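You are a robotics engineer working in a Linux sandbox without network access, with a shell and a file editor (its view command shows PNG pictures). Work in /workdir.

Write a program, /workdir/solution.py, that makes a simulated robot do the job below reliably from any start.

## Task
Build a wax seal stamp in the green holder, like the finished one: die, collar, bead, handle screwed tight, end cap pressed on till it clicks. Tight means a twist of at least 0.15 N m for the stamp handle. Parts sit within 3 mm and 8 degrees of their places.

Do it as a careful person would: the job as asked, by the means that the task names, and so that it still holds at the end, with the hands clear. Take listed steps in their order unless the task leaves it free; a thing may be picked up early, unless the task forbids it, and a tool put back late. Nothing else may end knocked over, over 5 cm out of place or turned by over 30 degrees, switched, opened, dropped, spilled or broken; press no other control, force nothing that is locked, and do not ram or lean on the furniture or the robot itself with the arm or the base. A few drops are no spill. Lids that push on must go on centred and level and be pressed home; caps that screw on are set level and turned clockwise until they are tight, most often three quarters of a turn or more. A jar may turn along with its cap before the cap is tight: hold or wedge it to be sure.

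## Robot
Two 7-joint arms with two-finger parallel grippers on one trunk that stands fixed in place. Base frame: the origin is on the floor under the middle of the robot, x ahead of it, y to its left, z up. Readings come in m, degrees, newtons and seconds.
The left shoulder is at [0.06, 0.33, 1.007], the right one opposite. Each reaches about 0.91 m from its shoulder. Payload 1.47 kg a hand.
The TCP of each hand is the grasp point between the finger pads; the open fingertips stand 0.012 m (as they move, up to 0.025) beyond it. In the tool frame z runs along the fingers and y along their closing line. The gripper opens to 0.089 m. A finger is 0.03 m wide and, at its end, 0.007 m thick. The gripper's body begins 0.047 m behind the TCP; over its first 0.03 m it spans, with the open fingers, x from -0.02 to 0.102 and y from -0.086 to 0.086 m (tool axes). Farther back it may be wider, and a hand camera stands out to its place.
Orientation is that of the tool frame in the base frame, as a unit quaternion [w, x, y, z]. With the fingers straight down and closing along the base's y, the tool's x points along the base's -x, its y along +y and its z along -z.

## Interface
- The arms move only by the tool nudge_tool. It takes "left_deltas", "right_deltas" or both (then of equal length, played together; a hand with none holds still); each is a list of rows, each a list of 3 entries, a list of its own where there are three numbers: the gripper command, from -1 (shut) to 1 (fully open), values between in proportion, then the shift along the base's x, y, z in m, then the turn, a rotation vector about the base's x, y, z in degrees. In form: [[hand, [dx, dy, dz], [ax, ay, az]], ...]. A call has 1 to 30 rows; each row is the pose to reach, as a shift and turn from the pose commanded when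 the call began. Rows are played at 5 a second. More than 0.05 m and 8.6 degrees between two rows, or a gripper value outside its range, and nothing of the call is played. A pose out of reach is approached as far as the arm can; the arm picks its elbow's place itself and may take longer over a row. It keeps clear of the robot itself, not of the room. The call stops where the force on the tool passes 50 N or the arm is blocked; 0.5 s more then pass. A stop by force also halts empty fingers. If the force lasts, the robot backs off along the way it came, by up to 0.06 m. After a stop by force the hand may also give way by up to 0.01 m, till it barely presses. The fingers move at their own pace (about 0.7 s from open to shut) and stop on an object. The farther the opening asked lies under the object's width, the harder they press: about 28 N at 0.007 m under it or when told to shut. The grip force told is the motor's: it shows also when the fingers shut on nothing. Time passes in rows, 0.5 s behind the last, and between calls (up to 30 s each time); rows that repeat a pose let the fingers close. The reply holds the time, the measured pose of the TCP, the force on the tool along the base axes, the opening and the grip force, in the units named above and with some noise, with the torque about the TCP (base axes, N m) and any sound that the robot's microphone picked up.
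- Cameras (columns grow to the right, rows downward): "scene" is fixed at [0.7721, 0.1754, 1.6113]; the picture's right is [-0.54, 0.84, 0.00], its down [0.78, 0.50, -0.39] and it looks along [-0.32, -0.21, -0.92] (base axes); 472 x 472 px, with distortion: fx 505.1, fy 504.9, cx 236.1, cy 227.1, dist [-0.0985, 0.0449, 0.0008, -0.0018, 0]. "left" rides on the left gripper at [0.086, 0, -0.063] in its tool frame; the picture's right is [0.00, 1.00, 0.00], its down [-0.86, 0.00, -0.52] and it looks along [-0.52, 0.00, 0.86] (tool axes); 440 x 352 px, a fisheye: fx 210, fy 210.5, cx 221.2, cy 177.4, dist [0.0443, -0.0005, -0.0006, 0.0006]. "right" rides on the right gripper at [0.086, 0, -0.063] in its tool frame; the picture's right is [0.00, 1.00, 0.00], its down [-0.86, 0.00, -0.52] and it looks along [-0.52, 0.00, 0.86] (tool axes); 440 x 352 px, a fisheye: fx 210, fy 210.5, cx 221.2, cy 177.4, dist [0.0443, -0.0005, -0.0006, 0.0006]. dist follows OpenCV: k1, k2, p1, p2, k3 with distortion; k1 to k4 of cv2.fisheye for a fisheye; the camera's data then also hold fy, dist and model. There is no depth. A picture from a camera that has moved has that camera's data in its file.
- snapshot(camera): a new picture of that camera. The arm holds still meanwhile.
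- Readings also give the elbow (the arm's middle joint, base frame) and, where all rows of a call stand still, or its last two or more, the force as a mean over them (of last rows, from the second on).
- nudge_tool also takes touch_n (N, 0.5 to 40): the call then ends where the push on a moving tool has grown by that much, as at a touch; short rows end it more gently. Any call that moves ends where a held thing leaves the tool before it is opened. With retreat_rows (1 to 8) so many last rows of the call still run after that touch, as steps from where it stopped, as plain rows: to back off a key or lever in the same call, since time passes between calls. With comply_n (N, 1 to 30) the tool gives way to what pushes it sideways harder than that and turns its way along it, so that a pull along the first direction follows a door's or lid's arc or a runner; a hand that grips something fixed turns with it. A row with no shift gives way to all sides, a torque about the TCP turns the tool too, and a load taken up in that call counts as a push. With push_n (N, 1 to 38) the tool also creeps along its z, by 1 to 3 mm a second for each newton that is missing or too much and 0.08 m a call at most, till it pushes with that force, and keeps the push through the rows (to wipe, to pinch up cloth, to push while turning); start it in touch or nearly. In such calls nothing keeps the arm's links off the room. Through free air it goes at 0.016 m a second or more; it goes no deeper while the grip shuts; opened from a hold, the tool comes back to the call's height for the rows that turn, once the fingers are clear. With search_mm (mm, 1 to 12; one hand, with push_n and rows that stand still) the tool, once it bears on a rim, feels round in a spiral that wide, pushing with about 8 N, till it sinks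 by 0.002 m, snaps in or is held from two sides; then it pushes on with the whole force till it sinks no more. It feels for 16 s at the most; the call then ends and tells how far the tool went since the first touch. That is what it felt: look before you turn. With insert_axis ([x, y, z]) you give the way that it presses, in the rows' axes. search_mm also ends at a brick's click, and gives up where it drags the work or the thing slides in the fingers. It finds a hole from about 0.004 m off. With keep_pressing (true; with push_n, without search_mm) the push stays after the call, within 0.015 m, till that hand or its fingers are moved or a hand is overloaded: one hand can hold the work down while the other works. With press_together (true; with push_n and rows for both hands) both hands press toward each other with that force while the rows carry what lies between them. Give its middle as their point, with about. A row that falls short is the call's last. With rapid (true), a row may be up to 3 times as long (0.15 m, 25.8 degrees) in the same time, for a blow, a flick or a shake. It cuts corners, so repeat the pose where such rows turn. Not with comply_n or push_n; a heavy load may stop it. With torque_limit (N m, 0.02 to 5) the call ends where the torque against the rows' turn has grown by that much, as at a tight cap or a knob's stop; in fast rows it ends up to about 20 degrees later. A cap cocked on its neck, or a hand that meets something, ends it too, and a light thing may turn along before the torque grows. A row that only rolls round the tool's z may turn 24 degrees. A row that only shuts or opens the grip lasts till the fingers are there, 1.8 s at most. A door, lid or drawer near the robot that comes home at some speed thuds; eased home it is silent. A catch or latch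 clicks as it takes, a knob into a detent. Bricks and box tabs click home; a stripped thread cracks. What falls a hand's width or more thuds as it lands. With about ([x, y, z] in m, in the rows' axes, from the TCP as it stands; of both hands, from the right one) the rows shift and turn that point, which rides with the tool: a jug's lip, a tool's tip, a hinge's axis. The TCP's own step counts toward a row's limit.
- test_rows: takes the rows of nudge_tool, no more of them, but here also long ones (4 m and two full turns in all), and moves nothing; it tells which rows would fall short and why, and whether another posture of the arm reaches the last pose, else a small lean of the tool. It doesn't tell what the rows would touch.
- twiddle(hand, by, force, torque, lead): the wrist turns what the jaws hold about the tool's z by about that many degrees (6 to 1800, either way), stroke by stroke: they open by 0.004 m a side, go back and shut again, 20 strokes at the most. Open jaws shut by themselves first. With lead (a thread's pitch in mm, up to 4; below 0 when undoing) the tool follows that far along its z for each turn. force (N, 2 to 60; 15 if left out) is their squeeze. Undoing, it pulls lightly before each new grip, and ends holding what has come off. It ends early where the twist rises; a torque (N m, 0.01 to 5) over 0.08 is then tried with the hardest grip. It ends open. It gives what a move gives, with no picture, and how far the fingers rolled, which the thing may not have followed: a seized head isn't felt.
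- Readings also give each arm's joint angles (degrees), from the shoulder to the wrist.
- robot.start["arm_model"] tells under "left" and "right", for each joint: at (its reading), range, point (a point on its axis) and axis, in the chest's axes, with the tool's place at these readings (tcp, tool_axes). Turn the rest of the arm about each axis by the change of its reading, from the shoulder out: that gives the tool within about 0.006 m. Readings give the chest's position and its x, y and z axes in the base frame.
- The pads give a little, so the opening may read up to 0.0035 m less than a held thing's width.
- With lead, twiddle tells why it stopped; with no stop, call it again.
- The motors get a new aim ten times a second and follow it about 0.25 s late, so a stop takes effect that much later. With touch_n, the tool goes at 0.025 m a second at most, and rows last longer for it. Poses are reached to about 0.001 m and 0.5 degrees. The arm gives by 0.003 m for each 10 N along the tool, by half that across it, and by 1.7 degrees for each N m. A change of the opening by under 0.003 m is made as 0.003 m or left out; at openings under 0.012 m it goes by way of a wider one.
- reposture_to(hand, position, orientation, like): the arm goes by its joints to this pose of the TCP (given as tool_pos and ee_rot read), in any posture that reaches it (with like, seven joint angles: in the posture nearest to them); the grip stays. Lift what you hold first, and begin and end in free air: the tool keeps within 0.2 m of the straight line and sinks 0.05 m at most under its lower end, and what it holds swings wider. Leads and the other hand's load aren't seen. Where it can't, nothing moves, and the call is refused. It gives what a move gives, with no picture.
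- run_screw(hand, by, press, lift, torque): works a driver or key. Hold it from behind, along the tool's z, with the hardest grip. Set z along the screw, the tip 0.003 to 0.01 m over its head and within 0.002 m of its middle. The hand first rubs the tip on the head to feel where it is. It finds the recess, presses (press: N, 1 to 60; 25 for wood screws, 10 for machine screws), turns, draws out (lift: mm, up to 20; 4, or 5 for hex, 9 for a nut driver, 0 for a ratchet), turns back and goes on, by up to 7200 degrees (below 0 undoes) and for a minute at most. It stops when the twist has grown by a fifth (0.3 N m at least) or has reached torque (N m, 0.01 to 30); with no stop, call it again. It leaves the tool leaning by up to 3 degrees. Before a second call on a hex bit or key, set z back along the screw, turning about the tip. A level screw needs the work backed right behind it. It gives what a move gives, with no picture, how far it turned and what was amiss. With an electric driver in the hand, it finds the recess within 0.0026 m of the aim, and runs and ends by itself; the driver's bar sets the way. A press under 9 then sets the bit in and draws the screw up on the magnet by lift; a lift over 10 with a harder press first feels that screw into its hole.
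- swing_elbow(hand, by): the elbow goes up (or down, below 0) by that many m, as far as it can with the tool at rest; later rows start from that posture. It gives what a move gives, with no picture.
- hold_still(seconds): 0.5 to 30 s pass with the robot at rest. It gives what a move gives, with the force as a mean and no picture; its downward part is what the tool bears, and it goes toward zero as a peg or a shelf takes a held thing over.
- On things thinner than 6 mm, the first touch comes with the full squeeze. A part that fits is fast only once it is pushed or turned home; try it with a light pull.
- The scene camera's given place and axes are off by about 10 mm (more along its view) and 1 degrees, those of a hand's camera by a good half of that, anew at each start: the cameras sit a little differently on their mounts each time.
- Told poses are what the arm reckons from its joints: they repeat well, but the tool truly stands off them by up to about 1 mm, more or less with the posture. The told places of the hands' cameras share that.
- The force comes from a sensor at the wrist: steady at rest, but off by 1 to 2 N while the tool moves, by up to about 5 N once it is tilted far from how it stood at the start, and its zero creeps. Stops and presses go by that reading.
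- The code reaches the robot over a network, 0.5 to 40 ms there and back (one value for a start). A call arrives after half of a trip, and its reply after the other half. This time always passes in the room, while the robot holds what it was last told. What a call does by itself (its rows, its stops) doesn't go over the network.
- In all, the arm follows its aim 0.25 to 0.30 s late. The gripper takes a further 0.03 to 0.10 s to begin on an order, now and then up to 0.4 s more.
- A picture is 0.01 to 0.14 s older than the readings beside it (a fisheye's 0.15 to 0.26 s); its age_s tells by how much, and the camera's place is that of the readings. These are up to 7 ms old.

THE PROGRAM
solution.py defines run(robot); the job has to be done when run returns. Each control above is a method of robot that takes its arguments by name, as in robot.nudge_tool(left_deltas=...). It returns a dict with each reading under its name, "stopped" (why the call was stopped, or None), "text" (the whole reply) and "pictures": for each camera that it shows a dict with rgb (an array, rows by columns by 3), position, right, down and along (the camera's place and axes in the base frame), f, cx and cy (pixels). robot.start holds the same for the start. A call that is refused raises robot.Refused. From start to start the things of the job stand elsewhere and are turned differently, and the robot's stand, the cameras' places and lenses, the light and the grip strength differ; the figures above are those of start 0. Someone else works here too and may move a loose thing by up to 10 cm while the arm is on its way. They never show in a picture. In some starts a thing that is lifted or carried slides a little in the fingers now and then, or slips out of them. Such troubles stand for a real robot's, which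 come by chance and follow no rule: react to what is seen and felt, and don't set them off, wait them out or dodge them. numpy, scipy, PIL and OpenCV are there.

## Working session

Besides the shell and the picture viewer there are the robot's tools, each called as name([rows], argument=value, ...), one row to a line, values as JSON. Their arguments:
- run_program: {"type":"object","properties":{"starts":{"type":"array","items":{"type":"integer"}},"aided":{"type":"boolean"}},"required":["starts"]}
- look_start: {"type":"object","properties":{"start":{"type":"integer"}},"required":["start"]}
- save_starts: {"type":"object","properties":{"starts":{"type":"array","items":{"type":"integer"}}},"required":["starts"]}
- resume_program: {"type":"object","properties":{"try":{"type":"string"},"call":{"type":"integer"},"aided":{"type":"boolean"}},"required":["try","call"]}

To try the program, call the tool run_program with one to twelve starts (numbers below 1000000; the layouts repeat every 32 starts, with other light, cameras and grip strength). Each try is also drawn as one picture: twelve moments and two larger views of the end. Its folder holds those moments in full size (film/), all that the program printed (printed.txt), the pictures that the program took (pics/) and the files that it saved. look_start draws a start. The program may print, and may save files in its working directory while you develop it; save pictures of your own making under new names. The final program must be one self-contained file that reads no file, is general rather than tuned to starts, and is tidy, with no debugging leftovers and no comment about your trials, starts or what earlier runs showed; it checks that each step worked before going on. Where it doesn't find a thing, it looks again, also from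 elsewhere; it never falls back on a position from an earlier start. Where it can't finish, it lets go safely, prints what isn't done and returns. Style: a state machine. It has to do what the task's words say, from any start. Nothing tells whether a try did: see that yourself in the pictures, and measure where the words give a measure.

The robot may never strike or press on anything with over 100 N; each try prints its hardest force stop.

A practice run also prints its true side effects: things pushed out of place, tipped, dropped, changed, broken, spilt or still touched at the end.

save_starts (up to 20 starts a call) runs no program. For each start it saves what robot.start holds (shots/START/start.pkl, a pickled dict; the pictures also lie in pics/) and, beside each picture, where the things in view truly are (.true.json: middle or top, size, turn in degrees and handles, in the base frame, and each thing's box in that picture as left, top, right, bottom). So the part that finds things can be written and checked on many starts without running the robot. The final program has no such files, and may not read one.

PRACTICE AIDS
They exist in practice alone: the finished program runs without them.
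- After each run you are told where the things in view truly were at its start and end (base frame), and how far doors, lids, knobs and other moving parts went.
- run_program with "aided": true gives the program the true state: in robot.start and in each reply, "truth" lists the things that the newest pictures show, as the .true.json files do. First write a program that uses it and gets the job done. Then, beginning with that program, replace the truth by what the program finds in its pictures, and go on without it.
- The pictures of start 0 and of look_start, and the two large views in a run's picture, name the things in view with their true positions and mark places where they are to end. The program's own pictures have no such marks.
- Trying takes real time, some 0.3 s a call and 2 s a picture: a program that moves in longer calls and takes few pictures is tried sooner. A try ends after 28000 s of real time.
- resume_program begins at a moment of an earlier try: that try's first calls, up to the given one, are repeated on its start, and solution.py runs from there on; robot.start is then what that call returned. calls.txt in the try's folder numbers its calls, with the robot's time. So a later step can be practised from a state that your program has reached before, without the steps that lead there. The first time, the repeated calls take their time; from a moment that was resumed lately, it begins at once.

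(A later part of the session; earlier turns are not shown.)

```bash
cd /workdir && cat src/b_shapes.py src/c_vision.py
```

```text
# ---------------------------------------------------------------- shapes
# An outline is an array with one row per point: place (3), tangent (3), outward normal (3) and
# kind of edge.

CREASE, RIM, BORE = 0, 1, 2


class Block:
    """A square block on the z axis, with or without a square pocket. Sizes in mm."""

    def __init__(self, colour, half, low, high, pocket=0.0):
        self.colour = colour
        self.half = np.array([half, half, (high - low) / 2]) * MM
        self.middle = UP * (high + low) / 2 * MM
        self.pocket = pocket * MM

    def holds(self, points, margin=0.0):
        d = np.abs(points - self.middle)
        inside = (d < self.half + margin).all(-1)
        if self.pocket:
            inside &= d[..., :2].max(-1) > self.pocket - margin
        return inside

    def outline(self, eye):
        rows, axes, eye = [], np.eye(3), eye - self.middle

        def line(through, along, reach, normal, silhouette):
            for t in np.linspace(-reach, reach, int(reach / (2 * MM)) + 2):
                rows.append(np.r_[self.middle + through + t * along, along, normal, silhouette])

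        for a in range(3):
            b, c = (a + 1) % 3, (a + 2) % 3
            for sb, sc in ((1, 1), (1, -1), (-1, 1), (-1, -1)):
                sees_b, sees_c = sb * eye[b] > self.half[b], sc * eye[c] > self.half[c]
                normal = sb * axes[b] + sc * axes[c]
                if sees_b or sees_c:
                    line(normal * self.half, axes[a], self.half[a] - 2 * MM, normal, sees_b != sees_c)
        for a, side in ((0, 1), (0, -1), (1, 1), (1, -1)) if self.pocket else ():
            line(side * self.pocket * axes[1 - a] + self.half * UP, axes[a], self.pocket - 2 * MM, UP, CREASE)
        return np.array(rows)

    def surface(self):
        ticks = [np.linspace(-h, h, int(h / (4 * MM)) + 2) for h in self.half]
        return np.stack(np.meshgrid(*ticks), -1).reshape(-1, 3) + self.middle


class Lathe:
    """A turned body on the z axis, from (radius, height) pairs in mm, with or without a bore."""

    def __init__(self, colour, profile, bore=0.0):
        self.colour = colour
        self.profile = np.array(profile, float) * MM
        self.bore = bore * MM

    def radius(self, height):
        return np.interp(height, self.profile[:, 1], self.profile[:, 0])

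    def holds(self, points, margin=0.0):
        r, z = np.hypot(points[..., 0], points[..., 1]), points[..., 2]
        between = (z > self.profile[0, 1] - margin) & (z < self.profile[-1, 1] + margin)
        return between & (r < self.radius(z) + margin)

    @staticmethod
    def rows(place, angle, tangent, normal, silhouette):
        """Outline rows from vectors given as (radial, round, up) at each angle."""
        c, s = np.cos(angle), np.sin(angle)
        columns = [k for v in (place, tangent, normal) for k in (v[0] * c - v[1] * s, v[0] * s + v[1] * c, v[2])]
        return np.stack(np.broadcast_arrays(*columns, silhouette), -1).reshape(-1, 10)

    def outline(self, eye):
        p = np.vstack([[0, self.profile[0, 1]], self.profile, [0, self.profile[-1, 1]]])
        step = np.diff(p, axis=0)
        normal = unit(np.c_[step[:, 1], -step[:, 0]])
        away, toward = np.hypot(eye[0], eye[1]), np.arctan2(eye[1], eye[0])
        limit = normal[:, 0] * p[:-1, 0] - normal[:, 1] * (eye[2] - p[:-1, 1])
        angle = np.linspace(0, 2 * np.pi, 40, endpoint=False)
        facing = normal[:, :1] * away * np.cos(angle) > limit[:, None]
        parts = []
        for j in range(1, len(step)):
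            before, after = normal[j - 1], normal[j]
            if before[0] * after[1] > before[1] * after[0]:
                rim = facing[j - 1] != facing[j]
                keep = rim | (facing[j] & (before @ after < 0.3))
                mean = before + after
                parts.append(self.rows((p[j, 0], 0, p[j, 1]), angle[keep] + toward, (0, 1, 0),
                                       (mean[0], 0, mean[1]), rim[keep]))
        for j in np.flatnonzero(normal[:, 0] * away > np.abs(limit)):
            count = max(1, int(np.linalg.norm(step[j]) / (1.5 * MM)))
            q = p[j] + step[j] * ((np.arange(count) + 0.5) / count)[:, None]
            sides = toward + np.array([[-1], [1]]) * np.arccos(limit[j] / (normal[j, 0] * away))
            parts.append(self.rows((q[:, 0], 0, q[:, 1]), sides, (-normal[j, 1], 0, normal[j, 0]),
                                   (normal[j, 0], 0, normal[j, 1]), RIM))
        for height, side in ((p[0, 1], -1), (p[-1, 1], 1)) if self.bore else ():
            if side * (eye[2] - height) > 0:
                parts.append(self.rows((self.bore, 0, height), angle, (0, 1, 0), (-1, 0, 0), BORE))
        return np.vstack(parts)

    def surface(self):
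        low, high = self.profile[[0, -1], 1]
        z = np.linspace(low, high, int((high - low) / (5 * MM)) + 2)[:, None]
        angle = np.linspace(0, 2 * np.pi, 12, endpoint=False)
        return self.rows((self.radius(z), 0, z), angle, UP, UP, 0)[:, :3]


SOLIDS = {
    "holder": [Block("green", 42.2, 3, 21), Block("green", 23.3, 21, 26.4, pocket=13.3)],
    "die": [Block("polished", 12.1, 0, 12.6), Lathe("polished", [(3.7, 12.6), (3.7, 47.7), (2.8, 48.7)])],
    "collar": [Lathe("steel", [(10.5, 0), (10.5, 1.8), (9.4, 2.9), (9.4, 9.2), (10.5, 10.3), (10.5, 12.1)], bore=3.9)],
    "bead": [Lathe("blue", [(8, 0), (11, 1.7), (12.3, 4.2), (12.8, 6.8), (12.5, 9.2), (11.3, 11.4), (8, 13.1)], bore=3.9)],
    "handle": [Lathe("brown", [(10.4, 0), (10.4, 4.4), (9.6, 5.4), (9.6, 11.2), (10.7, 12.7), (10.7, 15), (7.8, 17),
                               (7.6, 19.5), (8.5, 26.3), (10.3, 30.2), (13.2, 34), (15.4, 37.5), (15.8, 42),
                               (15.6, 49), (14.9, 52)]),
               Lathe("brown", [(5.5, 52), (5.5, 58)])],
    "cap": [Lathe("brass", [(13.1, 0), (13.1, 8.8), (11.9, 10.4)])],
}
ORDER = ["die", "collar", "bead", "handle", "cap"]
SEAT = {"die": 22 * MM, "collar": 34.6 * MM, "bead": 46.8 * MM, "handle": 60 * MM, "cap": 112 * MM}


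class Thing:
    """A rigid thing and where it is: a single part, or a stamp that is stacked from `parts`."""

    def __init__(self, name, where=None, parts=ORDER):
        self.name, self.pose = name, where
        if name in SOLIDS:
            self.solids = [(s, 0.0) for s in SOLIDS[name]]
        else:
            self.solids = [(s, SEAT[part] - SEAT["die"]) for part in parts for s in SOLIDS[part]]
        self.points = np.vstack([s.surface() + UP * z for s, z in self.solids])
        self.height = self.points[:, 2].max()
        self.square = isinstance(self.solids[0][0], Block)

    @property
    def upright(self):
        return self.pose[2, 2] > 0.9

    @property
    def inverted(self):
        return self.pose[2, 2] < -0.9

    @property
    def lying(self):
        return not (self.upright or self.inverted)

    @property
    def middle(self):
        return apply(self.pose, UP * self.height / 2)

    def holds(self, points, margin=0.0):
        local = apply(inverse(self.pose), points)
        return np.any([s.holds(local - UP * z, margin) for s, z in self.solids], 0)

    def outline(self, eye):
        """The outline in the base frame, and each point's colour."""
        eye = apply(inverse(self.pose), eye)
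        parts = [s.outline(eye - UP * z) + np.r_[0, 0, z, np.zeros(7)] for s, z in self.solids]
        colours = np.concatenate([[s.colour] * len(p) for (s, _), p in zip(self.solids, parts)])
        rows = np.vstack(parts)
        rows[:, :9] = (rows[:, :9].reshape(-1, 3) @ self.pose[:3, :3].T).reshape(-1, 9)
        rows[:, :3] += self.pose[:3, 3]
        return rows, colours


def fingertip(opening):
    """How far the fingertips stand beyond the TCP."""
    return np.interp(opening, [0.032, 0.045, 0.06, 0.089], [0.0248, 0.0232, 0.021, 0.012])


def gripper_boxes(opening):
    """Low and high corners of boxes round the hand, in the tool frame; the fingers come first."""
    y, tip = opening / 2 / MM, fingertip(opening) / MM
    sided = [((-16, y, tip - 13), (16, y + 7, tip)), ((-16, y, tip - 45), (16, y + 15, tip - 13)),
             ((-20, y, -62), (20, y + 30, tip - 38)), ((-20, 0, -75), (20, y + 43, tip - 52))]
    boxes = [box for low, high in sided
             for box in ((low, high), ((low[0], -high[1], low[2]), (high[0], -low[1], high[2])))]
    boxes += [((-22, -55, -80), (22, 55, -47)), ((-38, -55, -190), (38, 55, -70)),
              ((-62, -30, -130), (0, 30, -86)), ((0, -20, -110), (120, 20, -58)),
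              ((-120, -120, -320), (120, 120, -190))]
    return np.array(boxes).transpose(1, 0, 2) * MM


# ---------------------------------------------------------------- vision

def ramp(x, low, high):
    return np.clip((x - low) / (high - low), 0, 1)


class View:
    """One picture of a hand camera. `mount` is that camera's correction, shared by all its views."""

    def __init__(self, picture, mount, tool, opening):
        u, _, vt = np.linalg.svd(np.array([picture["right"], picture["down"], picture["along"]], float).T)
        self.told = pose(picture["position"], u @ vt)
        self.mount, self.tool, self.opening = mount, tool, opening
        self.focal = np.array([picture["f"], picture["fy"]])
        self.centre = np.array([picture["cx"], picture["cy"]])
        self.lens = np.r_[picture["dist"][3::-1], 1.0]
        self.rgb = np.asarray(picture["rgb"], np.float32)
        self.light, self.colours = self.classify()

    @property
    def camera(self):
        return self.told @ pose(self.mount[:3], turn(self.mount[3:]))

    def project(self, points):
        q = apply(inverse(self.camera), points)
        r = np.hypot(q[..., 0], q[..., 1]) + 1e-12
        angle = np.arctan2(r, q[..., 2])
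        return q[..., :2] * (angle * np.polyval(self.lens, angle ** 2) / r)[..., None] * self.focal + self.centre

    @staticmethod
    def sample(image, uv, how=cv2.INTER_LINEAR):
        grid = uv.reshape(len(uv), -1, 2).astype(np.float32)
        values = cv2.remap(image, grid, None, how, borderMode=cv2.BORDER_REPLICATE)
        return values.reshape(uv.shape[:-1] + image.shape[2:])

    def classify(self):
        """Each pixel's log brightness and how well it fits each material; the commonest grey is taken as white."""
        log = np.log(cv2.GaussianBlur(self.rgb, (0, 0), 0.6) + 8)
        red, light, blue = log[..., 0] - log[..., 1], log[..., 1].copy(), log[..., 2] - log[..., 1]
        grey = (np.hypot(red, blue) < 0.18) & (self.rgb[..., 1] > 45) & (self.rgb[..., 1] < 220)
        if grey.any():
            red, light, blue = (channel - np.median(channel[grey]) for channel in (red, light, blue))
        busy = cv2.morphologyEx(light, cv2.MORPH_GRADIENT, np.ones((3, 3)))
        tint = ndimage.maximum_filter(np.hypot(red, blue), 3)
        green = ramp(-red - blue, 0.06, 0.16) * ramp(-red, 0.02, 0.08) * ramp(-blue, -0.16, -0.1)
        brass = ramp(-blue - 1.75 * red, 0.03, 0.18) * ramp(red, -0.08, -0.02) * ramp(-blue, 0.15, 0.35)
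        return light, {
            "green": green, "brass": brass, "beneath": np.maximum(brass, green),
            "polished": np.max([brass, ramp(-blue, 0.4, 0.6), ramp(self.rgb[..., 1], 220, 240)], 0),
            "blue": ramp(blue - red, 0.2, 0.5) * ramp(blue, 0.08, 0.16),
            "brown": ramp(red, 0.12, 0.25) * ramp(1.4 * red + blue, -0.03, 0.08),
            "steel": ramp(busy, 0.12, 0.5) * ramp(-tint, -0.4, -0.25),
            "table": ramp(-np.hypot(red, blue), -0.16, -0.1) * ramp(light, -0.7, -0.5) * ramp(-light, -0.45, -0.3)}

    def shows(self, points, margin=MM):
        """Which points lie in the picture and are not behind the robot's own fingers."""
        uv = self.project(points)
        size = np.array(self.rgb.shape[1::-1])
        framed = ((uv > 4) & (uv < size - [5, 28])).all(-1) & (np.linalg.norm(uv - self.centre, axis=-1) < 228)
        back = inverse(self.tool)
        eye, ends = apply(back, self.camera[:3, 3]), apply(back, points)
        low, high = gripper_boxes(self.opening)[:, :8]
        for corner_a, corner_b in zip(low - margin, high + margin):
            a, b = (corner_a - eye) / (ends - eye + 1e-12), (corner_b - eye) / (ends - eye + 1e-12)
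            framed &= np.minimum(a, b).max(-1).clip(0) > np.maximum(a, b).min(-1).clip(None, 1)
        return framed


class Outline:
    """The part of a thing's outline that one view can see, with its course in the picture."""

    def __init__(self, thing, view, others=()):
        eye = view.camera[:3, 3]
        rows, colours = thing.outline(eye)
        rows, colours = (a[view.shows(rows[:, :3])] for a in (rows, colours))
        ray = unit(eye - rows[:, :3])
        march = rows[:, None, :3] + ray[:, None] * np.arange(MM, 0.09, MM)[:, None]
        clear = ~thing.holds(march, -0.3 * MM).any(1)
        for other in others:
            if other is not thing and np.linalg.norm(other.middle - thing.middle) < 0.12:
                clear &= ~other.holds(march, -0.3 * MM if other.name == "holder" else 0.7 * MM).any(1)
        rows, ray, self.colour = rows[clear], ray[clear], colours[clear]
        self.points, kind = rows[:, :3], rows[:, 9]
        self.uv = view.project(self.points)
        self.jacobian = jacobian = np.stack([view.project(self.points + d) - self.uv for d in np.eye(3) * 1e-5], -1) / 1e-5
        self.along = unit(np.einsum("nij,nj->ni", jacobian, rows[:, 3:6]))
        self.across = self.along[:, ::-1] * [1, -1]
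        self.slope = np.einsum("ni,nij->nj", self.across, jacobian)
        sign = np.where((self.slope * rows[:, 6:9]).sum(1) < 0, -1, 1)[:, None]
        self.across, self.slope = self.across * sign, self.slope * sign
        beside = self.points + unit(self.slope) * 1.5 * MM
        behind = beside[:, None] - ray[:, None] * np.arange(0, 0.06, 2 * MM)[:, None]
        self.outer = (kind == RIM) & ~thing.holds(behind).any(1)
        self.telling = self.outer | ((self.colour == "steel") & (kind == BORE))
        self.trust = np.where(self.outer | (kind == BORE), 1.0, 0.4)
        self.view = view

    def border(self, inside, outside):
        """How much each point's material ends between two places of the picture (one row of places per point).

        Steel has no colour of its own: what counts for it is a step in brightness that is sharper than a
        shadow's, or the beginning of the brass or green beneath it.
        """
        values, view = np.zeros(inside.shape[:-1]), self.view
        for colour in set(self.colour):
            mine = self.colour == colour
            inner, outer = inside[mine], outside[mine]
            if colour == "steel":
                a, b, c, d = (view.sample(view.light, inner * (1 - s) + outer * s) for s in (0, 1, 1.25, 2.25))
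                beneath = view.sample(view.colours["beneath"], outer) - view.sample(view.colours["beneath"], inner)
                values[mine] = np.maximum(ramp(np.abs(a - b) - np.abs(c - d), 0.03, 0.18), beneath)
            else:
                values[mine] = view.sample(view.colours[colour], inner) - view.sample(view.colours[colour], outer)
        return values

    def contrast(self, shifts, spread):
        """For each shift of the thing: how well the picture shows a border all along its outline."""
        uv = self.uv[:, None] + np.einsum("nij,kj->nki", self.jacobian, shifts)
        pixels = np.where(self.colour == "steel", 1.0, (np.linalg.norm(self.slope, axis=1) * spread).clip(1.5))
        step = (self.across * pixels[:, None])[:, None]
        return self.border(uv - step, uv + step)[self.telling].mean(0)

    def edges(self, reach):
        """For each point: how many pixels outward the nearest fitting edge lies, and its weight."""
        ticks = np.arange(-reach - 2, reach + 2.01, 0.25)
        line = self.uv[:, None] + self.across[:, None] * ticks[:, None]
        rgb = np.mean([self.view.sample(self.view.rgb, line + k * self.along[:, None], cv2.INTER_CUBIC)
                       for k in (-1, 0, 1)], 0)
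        strength = np.linalg.norm(rgb[:, 10:-6] - rgb[:, 6:-10], axis=-1)
        leaving = self.border(line[:, :-16], line[:, 16:]).clip(0)
        fitting = np.where(self.telling[:, None], leaving + (0.15 if reach < 4 else 0), 1.0 if reach < 4 else 0)
        ticks, point = ticks[8:-8], np.arange(len(line))
        best = (np.sqrt(strength) * fitting * np.exp(-0.5 * (ticks / reach) ** 2)).argmax(1)
        near = (best[:, None] + np.arange(-4, 5)).clip(0, len(ticks) - 1)
        peak = strength[point[:, None], near]
        peak = (peak - 0.6 * peak.max(1, keepdims=True)).clip(0) + 1e-9
        weight = ramp(strength[point, best], 4, 20) * fitting[point, best].clip(0, 1) * self.trust
        return (ticks[near] * peak).sum(1) / peak.sum(1), weight


WORK_X, WORK_Y, CELL = (0.40, 0.92), (-0.6, 0.6), 3 * MM
# For each thing: its telltale colour, the height on its axis where that shows, and the size of the patch, in mm.
TELLTALE = {"holder": ("green", 20, 85), "sample": ("brass", 98, 26), "die": ("brass", 8, 25),
            "collar": ("steel", 9, 16), "bead": ("blue", 8, 25), "handle": ("brown", 41, 32), "cap": ("brass", 8, 25)}
# The tilts of its axis at which each thing can come to rest.
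PITCHES = {"holder": (0,), "sample": (0,), "die": (0, 90, 104), "collar": (0, 90), "bead": (0, 90), "handle": (82, 0),
           "cap": (0, 90)}
ON_TABLE = np.diag([0.03, 0.03, 0, 0, 0, 1.0])
MOUNT_SPREAD = np.diag([0.006] * 3 + [0.012] * 3)


def fit(freedom, views, others=(), reaches=(5, 3, 2, 2), mounts=()):
    """Moves things, and the given camera mounts, till their outlines lie on the pictures' edges.

    `freedom` maps each thing to a matrix whose columns are the motions (shift, rotation vector) that
    it may well have made.
    """
    things = list(freedom)
    total = np.zeros(6 * (len(things) + len(mounts)))
    for k, mount in enumerate(mounts, len(things)):
        total[6 * k:6 * k + 6] = np.linalg.solve(MOUNT_SPREAD, mount)
    for reach in reaches:
        slopes, misses, weights = [np.zeros((0, len(total)))], [[]], [[]]
        for view in views:
            camera = view.camera
            for i, thing in enumerate(things):
                line = Outline(thing, view, others)
                if not len(line.points):
                    continue
                J = np.zeros((len(line.points), len(total)))
                J[:, 6 * i:6 * i + 6] = np.c_[line.slope, np.cross(line.points - thing.middle, line.slope)] @ freedom[thing]
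                for k, mount in enumerate(mounts, len(things)):
                    if mount is view.mount:
                        swing = np.cross(line.points - camera[:3, 3], line.slope)
                        J[:, 6 * k:6 * k + 6] = -np.c_[line.slope @ camera[:3, :3], swing @ camera[:3, :3]] @ MOUNT_SPREAD
                miss, weight = line.edges(reach)
                slopes.append(J), misses.append(miss), weights.append(weight)
        J, miss, weight = np.vstack(slopes), np.concatenate(misses), np.concatenate(weights)
        step = np.zeros(len(total))
        for scale in np.geomspace(reach, max(0.4, reach / 5), 6):
            w = weight / (1 + ((miss - J @ step) / scale) ** 2)
            step = np.linalg.solve(J.T @ (J * w[:, None]) + np.eye(len(step)), J.T @ (w * miss) - total)
        total += step
        for thing, part in zip(things, step.reshape(-1, 6)):
            motion, middle = freedom[thing] @ part, thing.middle
            thing.pose = pose(middle + motion[:3], turn(motion[3:])) @ shifted(thing.pose, -middle)
        for mount, part in zip(mounts, step.reshape(-1, 6)[len(things):]):
            mount += MOUNT_SPREAD @ part


def likeness(thing, views, others=(), shifts=np.zeros((1, 3))):
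    """From 0 to 1 for each shift: how well the views show the thing there. NaN if none could show it."""
    total, weight = np.zeros(len(shifts)), 0.0
    for view in views:
        line = Outline(thing, view, others)
        if line.telling.sum() >= 8:
            w = line.telling.sum() * np.linalg.norm(line.slope, axis=1).mean()
            total += w * line.contrast(shifts, (5 if thing.name == "holder" else 1.6) * MM)
            weight += w
    return total / weight if weight else total + np.nan


def resting(thing, place, yaw, pitch):
    """The pose of a thing at rest with its telltale over `place`, whose z is that of the support."""
    R = euler(yaw, pitch)
    x, y, _ = R @ UP * TELLTALE[thing.name][1] * MM
    return pose(place - [x, y, (thing.points @ R[2]).min() if pitch else 0.0], R)


class Table:
    """The table top as a grid of places, with each one's distance from the edge and the clutter."""

    def __init__(self, views):
        x, y = np.meshgrid(np.arange(*WORK_X, CELL), np.arange(*WORK_Y, CELL))
        self.grid = np.dstack([x, y, np.full_like(x, TABLE)])
        seen = np.array([v.shows(self.grid, 3 * MM) for v in views])
        bare = np.array([v.sample(v.colours["table"], v.project(self.grid)) for v in views])
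        top = ndimage.binary_fill_holes((bare * seen).sum(0) > 0.55 * seen.sum(0).clip(1))
        self.room = self.depth(top)
        self.usable = self.depth(ndimage.distance_transform_edt(~top) * CELL < 0.05) > 0.05
        roomy = self.room[::6, ::6] > 0.035
        self.bare = self.grid[::6, ::6][roomy], self.room[::6, ::6][roomy]

    @staticmethod
    def depth(region):
        return ndimage.distance_transform_edt(np.pad(region, 1))[1:-1, 1:-1] * CELL

    def room_at(self, places):
        return ndimage.map_coordinates(self.room, (places - self.grid[0, 0]).T[1::-1] / CELL, order=1)

    def around(self, place, radius):
        return self.usable & (np.linalg.norm((self.grid - place)[..., :2], axis=-1) < radius)

    def support(self, others):
        """The grid, raised where the holder stands on it."""
        grid = self.grid.copy()
        for holder in (t for t in others if t.name == "holder"):
            for (block, _), margin in zip(holder.solids, (0, 5 * MM)):
                under = np.abs(apply(inverse(holder.pose), grid)[..., :2]).max(-1) < block.half[0] + margin
                grid[under, 2] = TABLE + block.middle[2] + block.half[2]
        return grid


def candidates(thing, pitch, views, table, others, region):
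    """The places in a region of the table where the views agree on the thing's telltale colour."""
    colour, along, size = TELLTALE[thing.name]
    height = apply(resting(thing, UP * 0, 0, pitch), UP * along * MM)[2]
    grid = table.support(others) + UP * height
    total, weight = np.zeros((2,) + grid.shape[:2])
    for view in views:
        ray = view.camera[:3, 3] - grid
        w = view.shows(grid, 3 * MM) * (unit(ray)[..., 2] / np.linalg.norm(ray, axis=-1) * 0.3) ** 2
        total += w * view.sample(view.colours[colour], view.project(grid))
        weight += w
    fused = total / (weight + 0.05)
    response = ndimage.gaussian_filter(fused, size / 12) - ndimage.gaussian_filter(fused, size / 4)
    overhang = ndimage.binary_dilation(region, iterations=8) if thing.name == "handle" else region
    peaks = (response == ndimage.maximum_filter(response, 7)) & (response > 0.05) & overhang
    places = grid[peaks][np.argsort(-response[peaks])]
    return [p - UP * height for p in places if not any(o.holds(p, 3 * MM) for o in others)][:5]


def reversed_cap(cap, view):
    """Whether the view shows the smooth underside where the cap's engraved top should be, or the other way round."""
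    top = (view.camera[:3, 3] - cap.middle) @ cap.pose[:3, 2] > 0
    angle = np.linspace(0, 2 * np.pi, 48)[:, None]
    ring = np.dstack([np.cos(angle), np.sin(angle), 0 * angle]) * np.arange(7.5, 11.1, 0.5)[:, None] * MM
    points = apply(cap.pose, ring + UP * cap.height * top)
    light = view.sample(view.light, view.project(points))
    rough = np.median(np.abs(light - ndimage.uniform_filter(light, (5, 8))))
    print("   rough", round(float(rough), 3))
    return (rough > 0.03) != top


def glitter(thing, views):
    """From 0 to 1: whether the thing's middle is as bright and restless as steel, unlike a shadow or a dark corner."""
    core = apply(thing.pose, thing.points) * 0.5 + thing.middle * 0.5
    busy = np.mean([v.sample(v.colours["steel"], v.project(core)).mean() for v in views])
    light = np.mean([np.percentile(v.sample(v.light, v.project(core)), 80) for v in views])
    return ramp(busy, 0.1, 0.3) * ramp(light, -1.0, -0.6)


def covering(collar, views):
    """From 0 to 1: how much of a seated collar's top face shows neither the brass nor the green beneath it."""
    angle = np.linspace(0, 2 * np.pi, 24)
    ring = apply(collar.pose, np.c_[np.cos(angle), np.sin(angle), 0 * angle] * 7.5 * MM + UP * collar.height)
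    return 1 - np.concatenate([v.sample(v.colours["beneath"], v.project(ring))[v.shows(ring)] for v in views] + [[1]]).mean()


def settle(name, pitch, place, views, others):
    """Turns and shifts a thing that rests near a place till it fits the views best: (likeness, thing)."""
    ticks = np.arange(-6, 7) * {"holder": 2.5, "collar": 1.0}.get(name, 1.3) * MM
    shifts = np.array([[x, y, 0] for x in ticks for y in ticks])
    thing, trials, fits = Thing(name), [], [(0.0, 0, None)]
    for yaw in range(0, (360 if thing.height > 0.02 else 180) if pitch else 90 if thing.square else 1, 10):
        thing.pose = resting(thing, place, yaw, pitch)
        scores = np.nan_to_num(likeness(thing, views[:3], others, shifts))
        trials.append((scores.max(), yaw, shifted(thing.pose, shifts[scores.argmax()])))
    for score, yaw, thing.pose in sorted(trials)[-3 if name == "collar" else -1:]:
        if score > 0.15:
            fit({thing: ON_TABLE}, views, others, reaches=(1.5, 1.5) if name == "collar" else (4, 3, 2))
            if not any(o.holds(apply(thing.pose, thing.points), -3 * MM).any() for o in others):
                score = np.nan_to_num(likeness(thing, views, others)[0]) * (glitter(thing, views) if name == "collar" else 1)
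                fits.append((score, yaw + 1, thing.pose))
    score, _, thing.pose = max(fits)
    return score, thing


def find(name, views, table, others, region):
    """The poses in which a thing may be at rest in a region of the table, as (likeness, thing)."""
    found = []
    for pitch in PITCHES[name]:
        for place in candidates(Thing(name), pitch, views, table, others, region):
            close = sorted((v for v in views if v.shows(place[None] + UP * 0.01, 8 * MM)[0]),
                           key=lambda v: np.linalg.norm(v.camera[:3, 3] - place))
            if len(close) > 1:
                found.append(settle(name, pitch, place, close[:5], others))
    return [(score, thing) for score, thing in found if score > (0.35 if name == "collar" else 0.22)]
```

```bash
cd /workdir && cat src/e_plan.py
```

```text
# ---------------------------------------------------------------- planning

# For each part, in mm: the height on its axis where the pads take it, its width there, and how far
# the fingertips may reach past that point.
HOLDS = {"die": (36, 7.4, 13), "collar": (6.5, 20.5, 6), "bead": (6.8, 25.6, 6), "handle": (44.5, 31.6, 16.5),
         "cap": (6.2, 26.3, 6)}
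LYING_DIE_HOLD, INVERTED_CAP_HOLD, HANDLE_FOOT_HOLD = (6.3, 24.2, 6), (1.5, 26.3, 6), (10, 21.2, 10)
# The height above the table at which each part first meets the work, and at which it comes to rest.
ENTRY = {"die": 26.8 * MM, "collar": 71 * MM, "bead": 71 * MM, "handle": 71 * MM, "cap": 118 * MM}
REST = dict(SEAT, handle=65 * MM, cap=113.3 * MM)
HOVER, HEADROOM = 35 * MM, 11 * MM
VIEW_GAP, VIEW_BACK = 18 * MM, 10 * MM
HEADINGS = np.arange(-135, 136, 15)

Plan = namedtuple("Plan", "arm grasp place aim")


def obstacle_points(things):
    """Points on the things, with all the room beneath them filled in."""
    points = [apply(t.pose, t.points) for t in things]
    points += [p - UP * drop for t, p in zip(things, points) if t.height > 0.05 for drop in (0.02, 0.04)]
    return np.vstack(points + [np.zeros((1, 3))])


def box_distance(points, T, low, high):
    local = apply(inverse(T), points)[:, None]
    return np.linalg.norm(np.maximum(low - local, local - high).clip(0), axis=-1).min()


def lowest(T, low, high):
    """The height of the lowest corner of boxes that are given in the frame T."""
    return T[2, 3] + np.minimum(low * T[2, :3], high * T[2, :3]).sum(-1).min()


def lift_over(points, T, low, high):
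    """How far boxes, given in the frame T, must rise to pass over the table and the points."""
    local = apply(inverse(T), points)[:, None]
    a, b = (low - HEADROOM - local) / (T[2, :3] + 1e-9), (high + HEADROOM - local) / (T[2, :3] + 1e-9)
    enter, leave = np.minimum(a, b).max(-1), np.maximum(a, b).min(-1)
    return np.max(-enter[enter < leave], initial=TABLE + HEADROOM - lowest(T, low, high))


def strain(arm, T, opening, obstacles):
    """How awkward a tool pose is for an arm; infinite if it is out of reach or would touch something."""
    slack = arm.slack(T)
    twist = abs(arm.angles(T)[0] - arm.outward(T[:3, 3]))
    if slack < 0.5 * MM or twist > 140:
        return np.inf
    low, high = gripper_boxes(opening)
    if lowest(T, low[4:], high[4:]) < TABLE + 8 * MM:
        return np.inf
    room = box_distance(obstacles, T, low, high)
    if room < 3 * MM:
        return np.inf
    return (twist / 100) ** 2 + 2 * ramp(-slack, -0.03, 0) ** 2 + 6 * ramp(-room, -0.022, 0) ** 2


class Grasp(namedtuple("Grasp", "heading tilt lean aside flat height width past")):
    """A way to take a thing: the hand's angles, and where on the pads and on the thing it is held.

    A flat grasp can move a lying thing, but can't raise it.
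    """

    @property
    def opening(self):
        return self.width + 16 * MM

    def pose(self, thing):
        """The tool pose that takes the thing with the fingertips just clear of its support, or None."""
        R = turn(np.radians(self.lean) * thing.pose[:3, 2]) @ hand_rotation(self.heading, self.tilt)
        T = pose(apply(thing.pose, UP * self.height) - R @ [self.aside, 0, fingertip(self.width) - self.past], R)
        low, high = np.hstack([gripper_boxes(w)[:, :4] for w in (self.width, self.opening)])
        support = apply(thing.pose, thing.points)[:, 2].min()
        back = max(0.0, support + 1.5 * MM - lowest(T, low, high)) / -R[2, 2]
        return shifted(T, -R[:, 2] * back) if self.past - back > 2 * MM else None


def hold_on(thing):
    hold = LYING_DIE_HOLD if thing.name == "die" and thing.lying else HOLDS[thing.name]
    return np.array(INVERTED_CAP_HOLD if thing.inverted else hold) * MM


def grasps(thing, arm):
    """All the ways to take a thing, as (cost, grasp)."""
    axis, slants = bearing(thing.pose[:3, 2]), range(-45, 46, 5)
    if thing.lying:
        holds = [(False, hold_on(thing))] + [(True, np.array(HANDLE_FOOT_HOLD) * MM)] * (thing.name == "handle")
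        ways = [(flat + abs(lean) / 8 + (t / 40) ** 2, axis + h, t, lean, flat, hold)
                for flat, hold in holds for h in (0, 180) for t in slants for lean in (0, -10, 10, -20, 20)]
        ways += [(1.5 + (t / 40) ** 2, axis + h, t, 0, True, (thing.height / 2, thing.height, 13 * MM))
                 for h in (-90, 90) for t in slants]
    else:
        ways = [(t / 12 + (t / 20) ** 2, arm.outward(thing.middle) + h, t, 0, False, hold_on(thing))
                for h in HEADINGS for t in ((0, 8, 15, 20, 25, 30) if thing.upright else (-22, 0, 15, 30))]
    for cost, heading, tilt, lean, flat, hold in ways:
        squat = hold[0] < 7 * MM
        aside = -np.clip(0.42 * tilt + (0 if thing.upright else 6), -11, 11) * MM if squat else 0.0
        yield cost, Grasp(heading, tilt, lean, aside, flat, *hold)
        for edge in (-11 * MM, 11 * MM) if squat and not lean else ():
            yield cost + 2, Grasp(heading, tilt, lean, edge, flat, *hold)


def slant(hold):
    """The tilt of the tool at which a thing, held at the pose `hold` in the tool frame, is upright."""
    return np.degrees(np.arctan2(hold[0, 2], -hold[2, 2]))


def placing_pose(hold, foot, heading, tilt=None):
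    """The tool pose that brings a held thing's foot to `foot`, upright unless a tilt is given."""
    R = hand_rotation(heading, slant(hold) if tilt is None else tilt)
    return pose(foot - R @ hold[:3, 3], R)


def square_heading(hold, holder, heading):
    """The heading nearest to the given one at which the held die lines up with the pocket."""
    die = placing_pose(hold, UP, heading) @ hold
    return heading + wrap(bearing(holder.pose[:3, 0]) - bearing(die[:3, 0]), 90)


class Planner:
    """Plans how one part is taken and where it goes: onto the stamp if it can, else a step toward that."""

    def __init__(self, job, thing):
        self.job, self.thing, self.holder = job, thing, job.things["holder"]
        self.all = obstacle_points(job.others(thing.name))
        self.loose = obstacle_points([t for t in job.others(thing.name) if t.name not in ("holder", "stamp")])
        self.known, self.free = {}, []

    def strain(self, arm, grasp, T, obstacles, lift=HOVER):
        """The strain of a pose that is reached from `lift` above."""
        key = (arm.name, grasp.width, T.round(3).tobytes())
            clear = arm.slack(shifted(T, UP * lift)) > 0.5 * MM
            self.known[key] = strain(arm, T, grasp.opening, obstacles) if clear else np.inf

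    def picks(self):
        """The grasps that can be made, as (cost, arm, grasp, hold), the best first."""
        found, underside = [], apply(self.thing.pose, self.thing.points)[:, 2].min()
        around = self.all[self.all[:, 2] > underside + MM]
        for arm in self.job.arms:
            for cost, grasp in grasps(self.thing, arm):
                T = grasp.pose(self.thing)
                if T is not None:
                    cost += 3 * sum(np.less(gap(T, failed), (0.012, 20)).all() for failed in self.job.failed_grasps)
                    found.append((cost + self.strain(arm, grasp, T, around), arm, grasp, inverse(T) @ self.thing.pose))
        return sorted((f for f in found if f[0] < np.inf), key=lambda f: f[0])

    def spots(self, shoulder=None):
        """Free places on the way to the holder, well in from the edge and in reach of a shoulder, as (cost, place)."""
        places, room = self.job.table.bare
        free = np.linalg.norm(places[:, None, :2] - self.all[:, :2], axis=-1).min(1)
        reach = 0 * free if shoulder is None else np.linalg.norm((places - shoulder)[:, :2], axis=1)
        way = sum(np.linalg.norm(places - t.middle, axis=1) for t in (self.thing, self.holder))
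        cost = (4 * ramp(-room, -0.1, -0.035) ** 2 + 4 * ramp(-free, -0.08, -0.03) ** 2 + 2 * ramp(reach, 0.67, 0.7)
                + 14 * way)
        chosen = []
        for i in np.argsort(cost):
            if free[i] > 0.035 and reach[i] < 0.7 and all(np.linalg.norm(places[i] - p) > 0.045 for _, p in chosen):
                chosen.append((cost[i], places[i]))
        return chosen[:14]

    def mount(self, arm, grasp, hold):
        """Tool poses that put the thing on the stamp, each with its cost."""
        name = self.thing.name
        if name != self.job.due or not self.thing.upright or (name == "handle" and grasp.tilt):
            return
        foot = self.holder.pose[:3, 3] + UP * REST[name]
        headings = arm.outward(foot) + HEADINGS
        if name == "die":
            headings = {round(square_heading(hold, self.holder, h), 1) for h in headings}
        for heading in headings:
            T = placing_pose(hold, foot, heading)
            yield self.strain(arm, grasp, T, self.loose, ENTRY[name] + VIEW_GAP - REST[name]), T

    def stand(self, arm, grasp, hold):
        """Tool poses that stand the thing up; a squat one is let go leaning, and drops onto its foot."""
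        wanted, tall = slant(hold), self.thing.name == "handle"
        tilt = np.clip(wanted, -50, 62) if tall else np.clip(wanted, -30, 52)
        if grasp.flat or abs(wanted - tilt) > (0 if tall else 40):
            return
        for cost, T in self.on_table(arm, grasp, hold, tilt):
            yield cost + (tilt / 40) ** 2, T

    def lay(self, arm, grasp, hold):
        """Tool poses that lay the thing on its side, placed and turned so that it can be stood up from there."""
        if self.thing.upright:
            return
        laid = Thing(self.thing.name)
        for cost, T in self.on_table(arm, grasp, hold, grasp.tilt + (84 if self.thing.inverted and grasp.tilt < 0 else 0)):
            laid.pose = T @ hold
            yield cost + self.prospect(laid), T

    def prospect(self, laid):
        """The strain of the grasp with which a laid thing would then be raised."""
        if laid.inverted:
            return 20
        axis, tilts = bearing(laid.pose[:3, 2]), (-25, 35) if laid.name == "handle" else (0, 25)
        ways = [Grasp(axis + flip, tilt, 0, 0, False, *hold_on(laid)) for flip, tilt in zip((0, 180), tilts)]
        poses = [(grasp, grasp.pose(laid)) for grasp in ways]
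        return min([self.strain(arm, g, T, self.all) for g, T in poses if T is not None for arm in self.job.arms] + [np.inf])

    def on_table(self, arm, grasp, hold, tilt):
        """Tool poses at which the held thing, or else a fingertip, meets the table at a free place."""
        for cost, place in self.free:
            for heading in arm.outward(place) + HEADINGS[1::2]:
                T = placing_pose(hold @ pose(UP * self.thing.height / 2), place, heading, tilt)
                low = min(apply(T @ hold, self.thing.points)[:, 2].min(), lowest(T, *gripper_boxes(grasp.width)[:, :4]))
                T = shifted(T, UP * (TABLE - low))
                if self.strain(arm, grasp, T, self.all) < np.inf:
                    yield cost + self.strain(arm, grasp, T, self.all), T

    def plans(self):
        """Plans, the best first."""
        picks = self.picks()
        for aim in (self.mount, self.stand, self.lay):
            self.free = self.spots(self.job.builder.shoulder if aim == self.stand else None)
            plans, usable = [], 0
            for cost, arm, grasp, hold in picks:
                options = sorted((o for o in aim(arm, grasp, hold) if o[0] < np.inf), key=lambda o: o[0])
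                plans += [(cost + more, Plan(arm, grasp, place, aim.__name__)) for more, place in options[:3]]
                usable += bool(options)
                if usable >= (60 if aim == self.mount else 14):
                    break
            yield from (plan for _, plan in sorted(plans, key=lambda p: p[0])[:14])

    def carry_way(self, arm, grasp, hold, start, goal):
        """A short, low way for the hand and its load that keeps off other things and off the table's edge."""
        hand, load = gripper_boxes(grasp.opening), (self.thing.points.min(0)[None], self.thing.points.max(0)[None])
        a, b, ends = arm.angles(start), arm.angles(goal), np.array([start[:3, 3], goal[:3, 3]])
        slack = min(0.008, arm.slack(shifted(start, UP * 0.02)), arm.slack(goal)) - 1e-4
        across, obstacles, ways = np.cross(unit(ends[1] - ends[0]), UP), self.all[::2], []
        count = int(max(np.linalg.norm(ends[1] - ends[0]) / 0.012, np.abs(b - a).max() / 6)) + 3
        for bulge in (0, -0.04, 0.04, -0.08, 0.08, -0.13, 0.13):
            way = []
            for s in np.linspace(0, 1, count):
                place = ends[0] + s * (ends[1] - ends[0]) + across * bulge * np.sin(np.pi * s)
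                T = arm.within_reach(pose([place[0], place[1], ends[:, 2].min()], hand_rotation(*(a + s * (b - a)))), slack)
                way.append(shifted(T, UP * max(lift_over(obstacles, T, *hand), lift_over(obstacles, T @ hold, *load))))
            heights = np.array([T[2, 3] for T in way])
            heights[[0, -1]] = np.maximum(heights[[0, -1]], ends[:, 2] + [HEADROOM, 0])
            heights = ndimage.maximum_filter(heights, 3, mode="nearest")
            heights = (heights - 0.02 * np.abs(np.arange(count) - np.arange(count)[:, None])).max(1)
            way = [arm.within_reach(shifted(T, UP * (z - T[2, 3])), slack) for T, z in zip(way, heights)] + [goal]
            track = np.array([apply(T @ hold, UP * self.thing.height / 2) for T in [start] + way])
            danger = (track[1:, 2] - TABLE + 0.02) * (1 + 4 * ramp(-self.job.table.room_at(track[1:]), -0.1, 0))
            ways.append((danger @ np.linalg.norm(np.diff(track, axis=0), axis=1), way))
        return min(ways, key=lambda w: w[0])[1]
```

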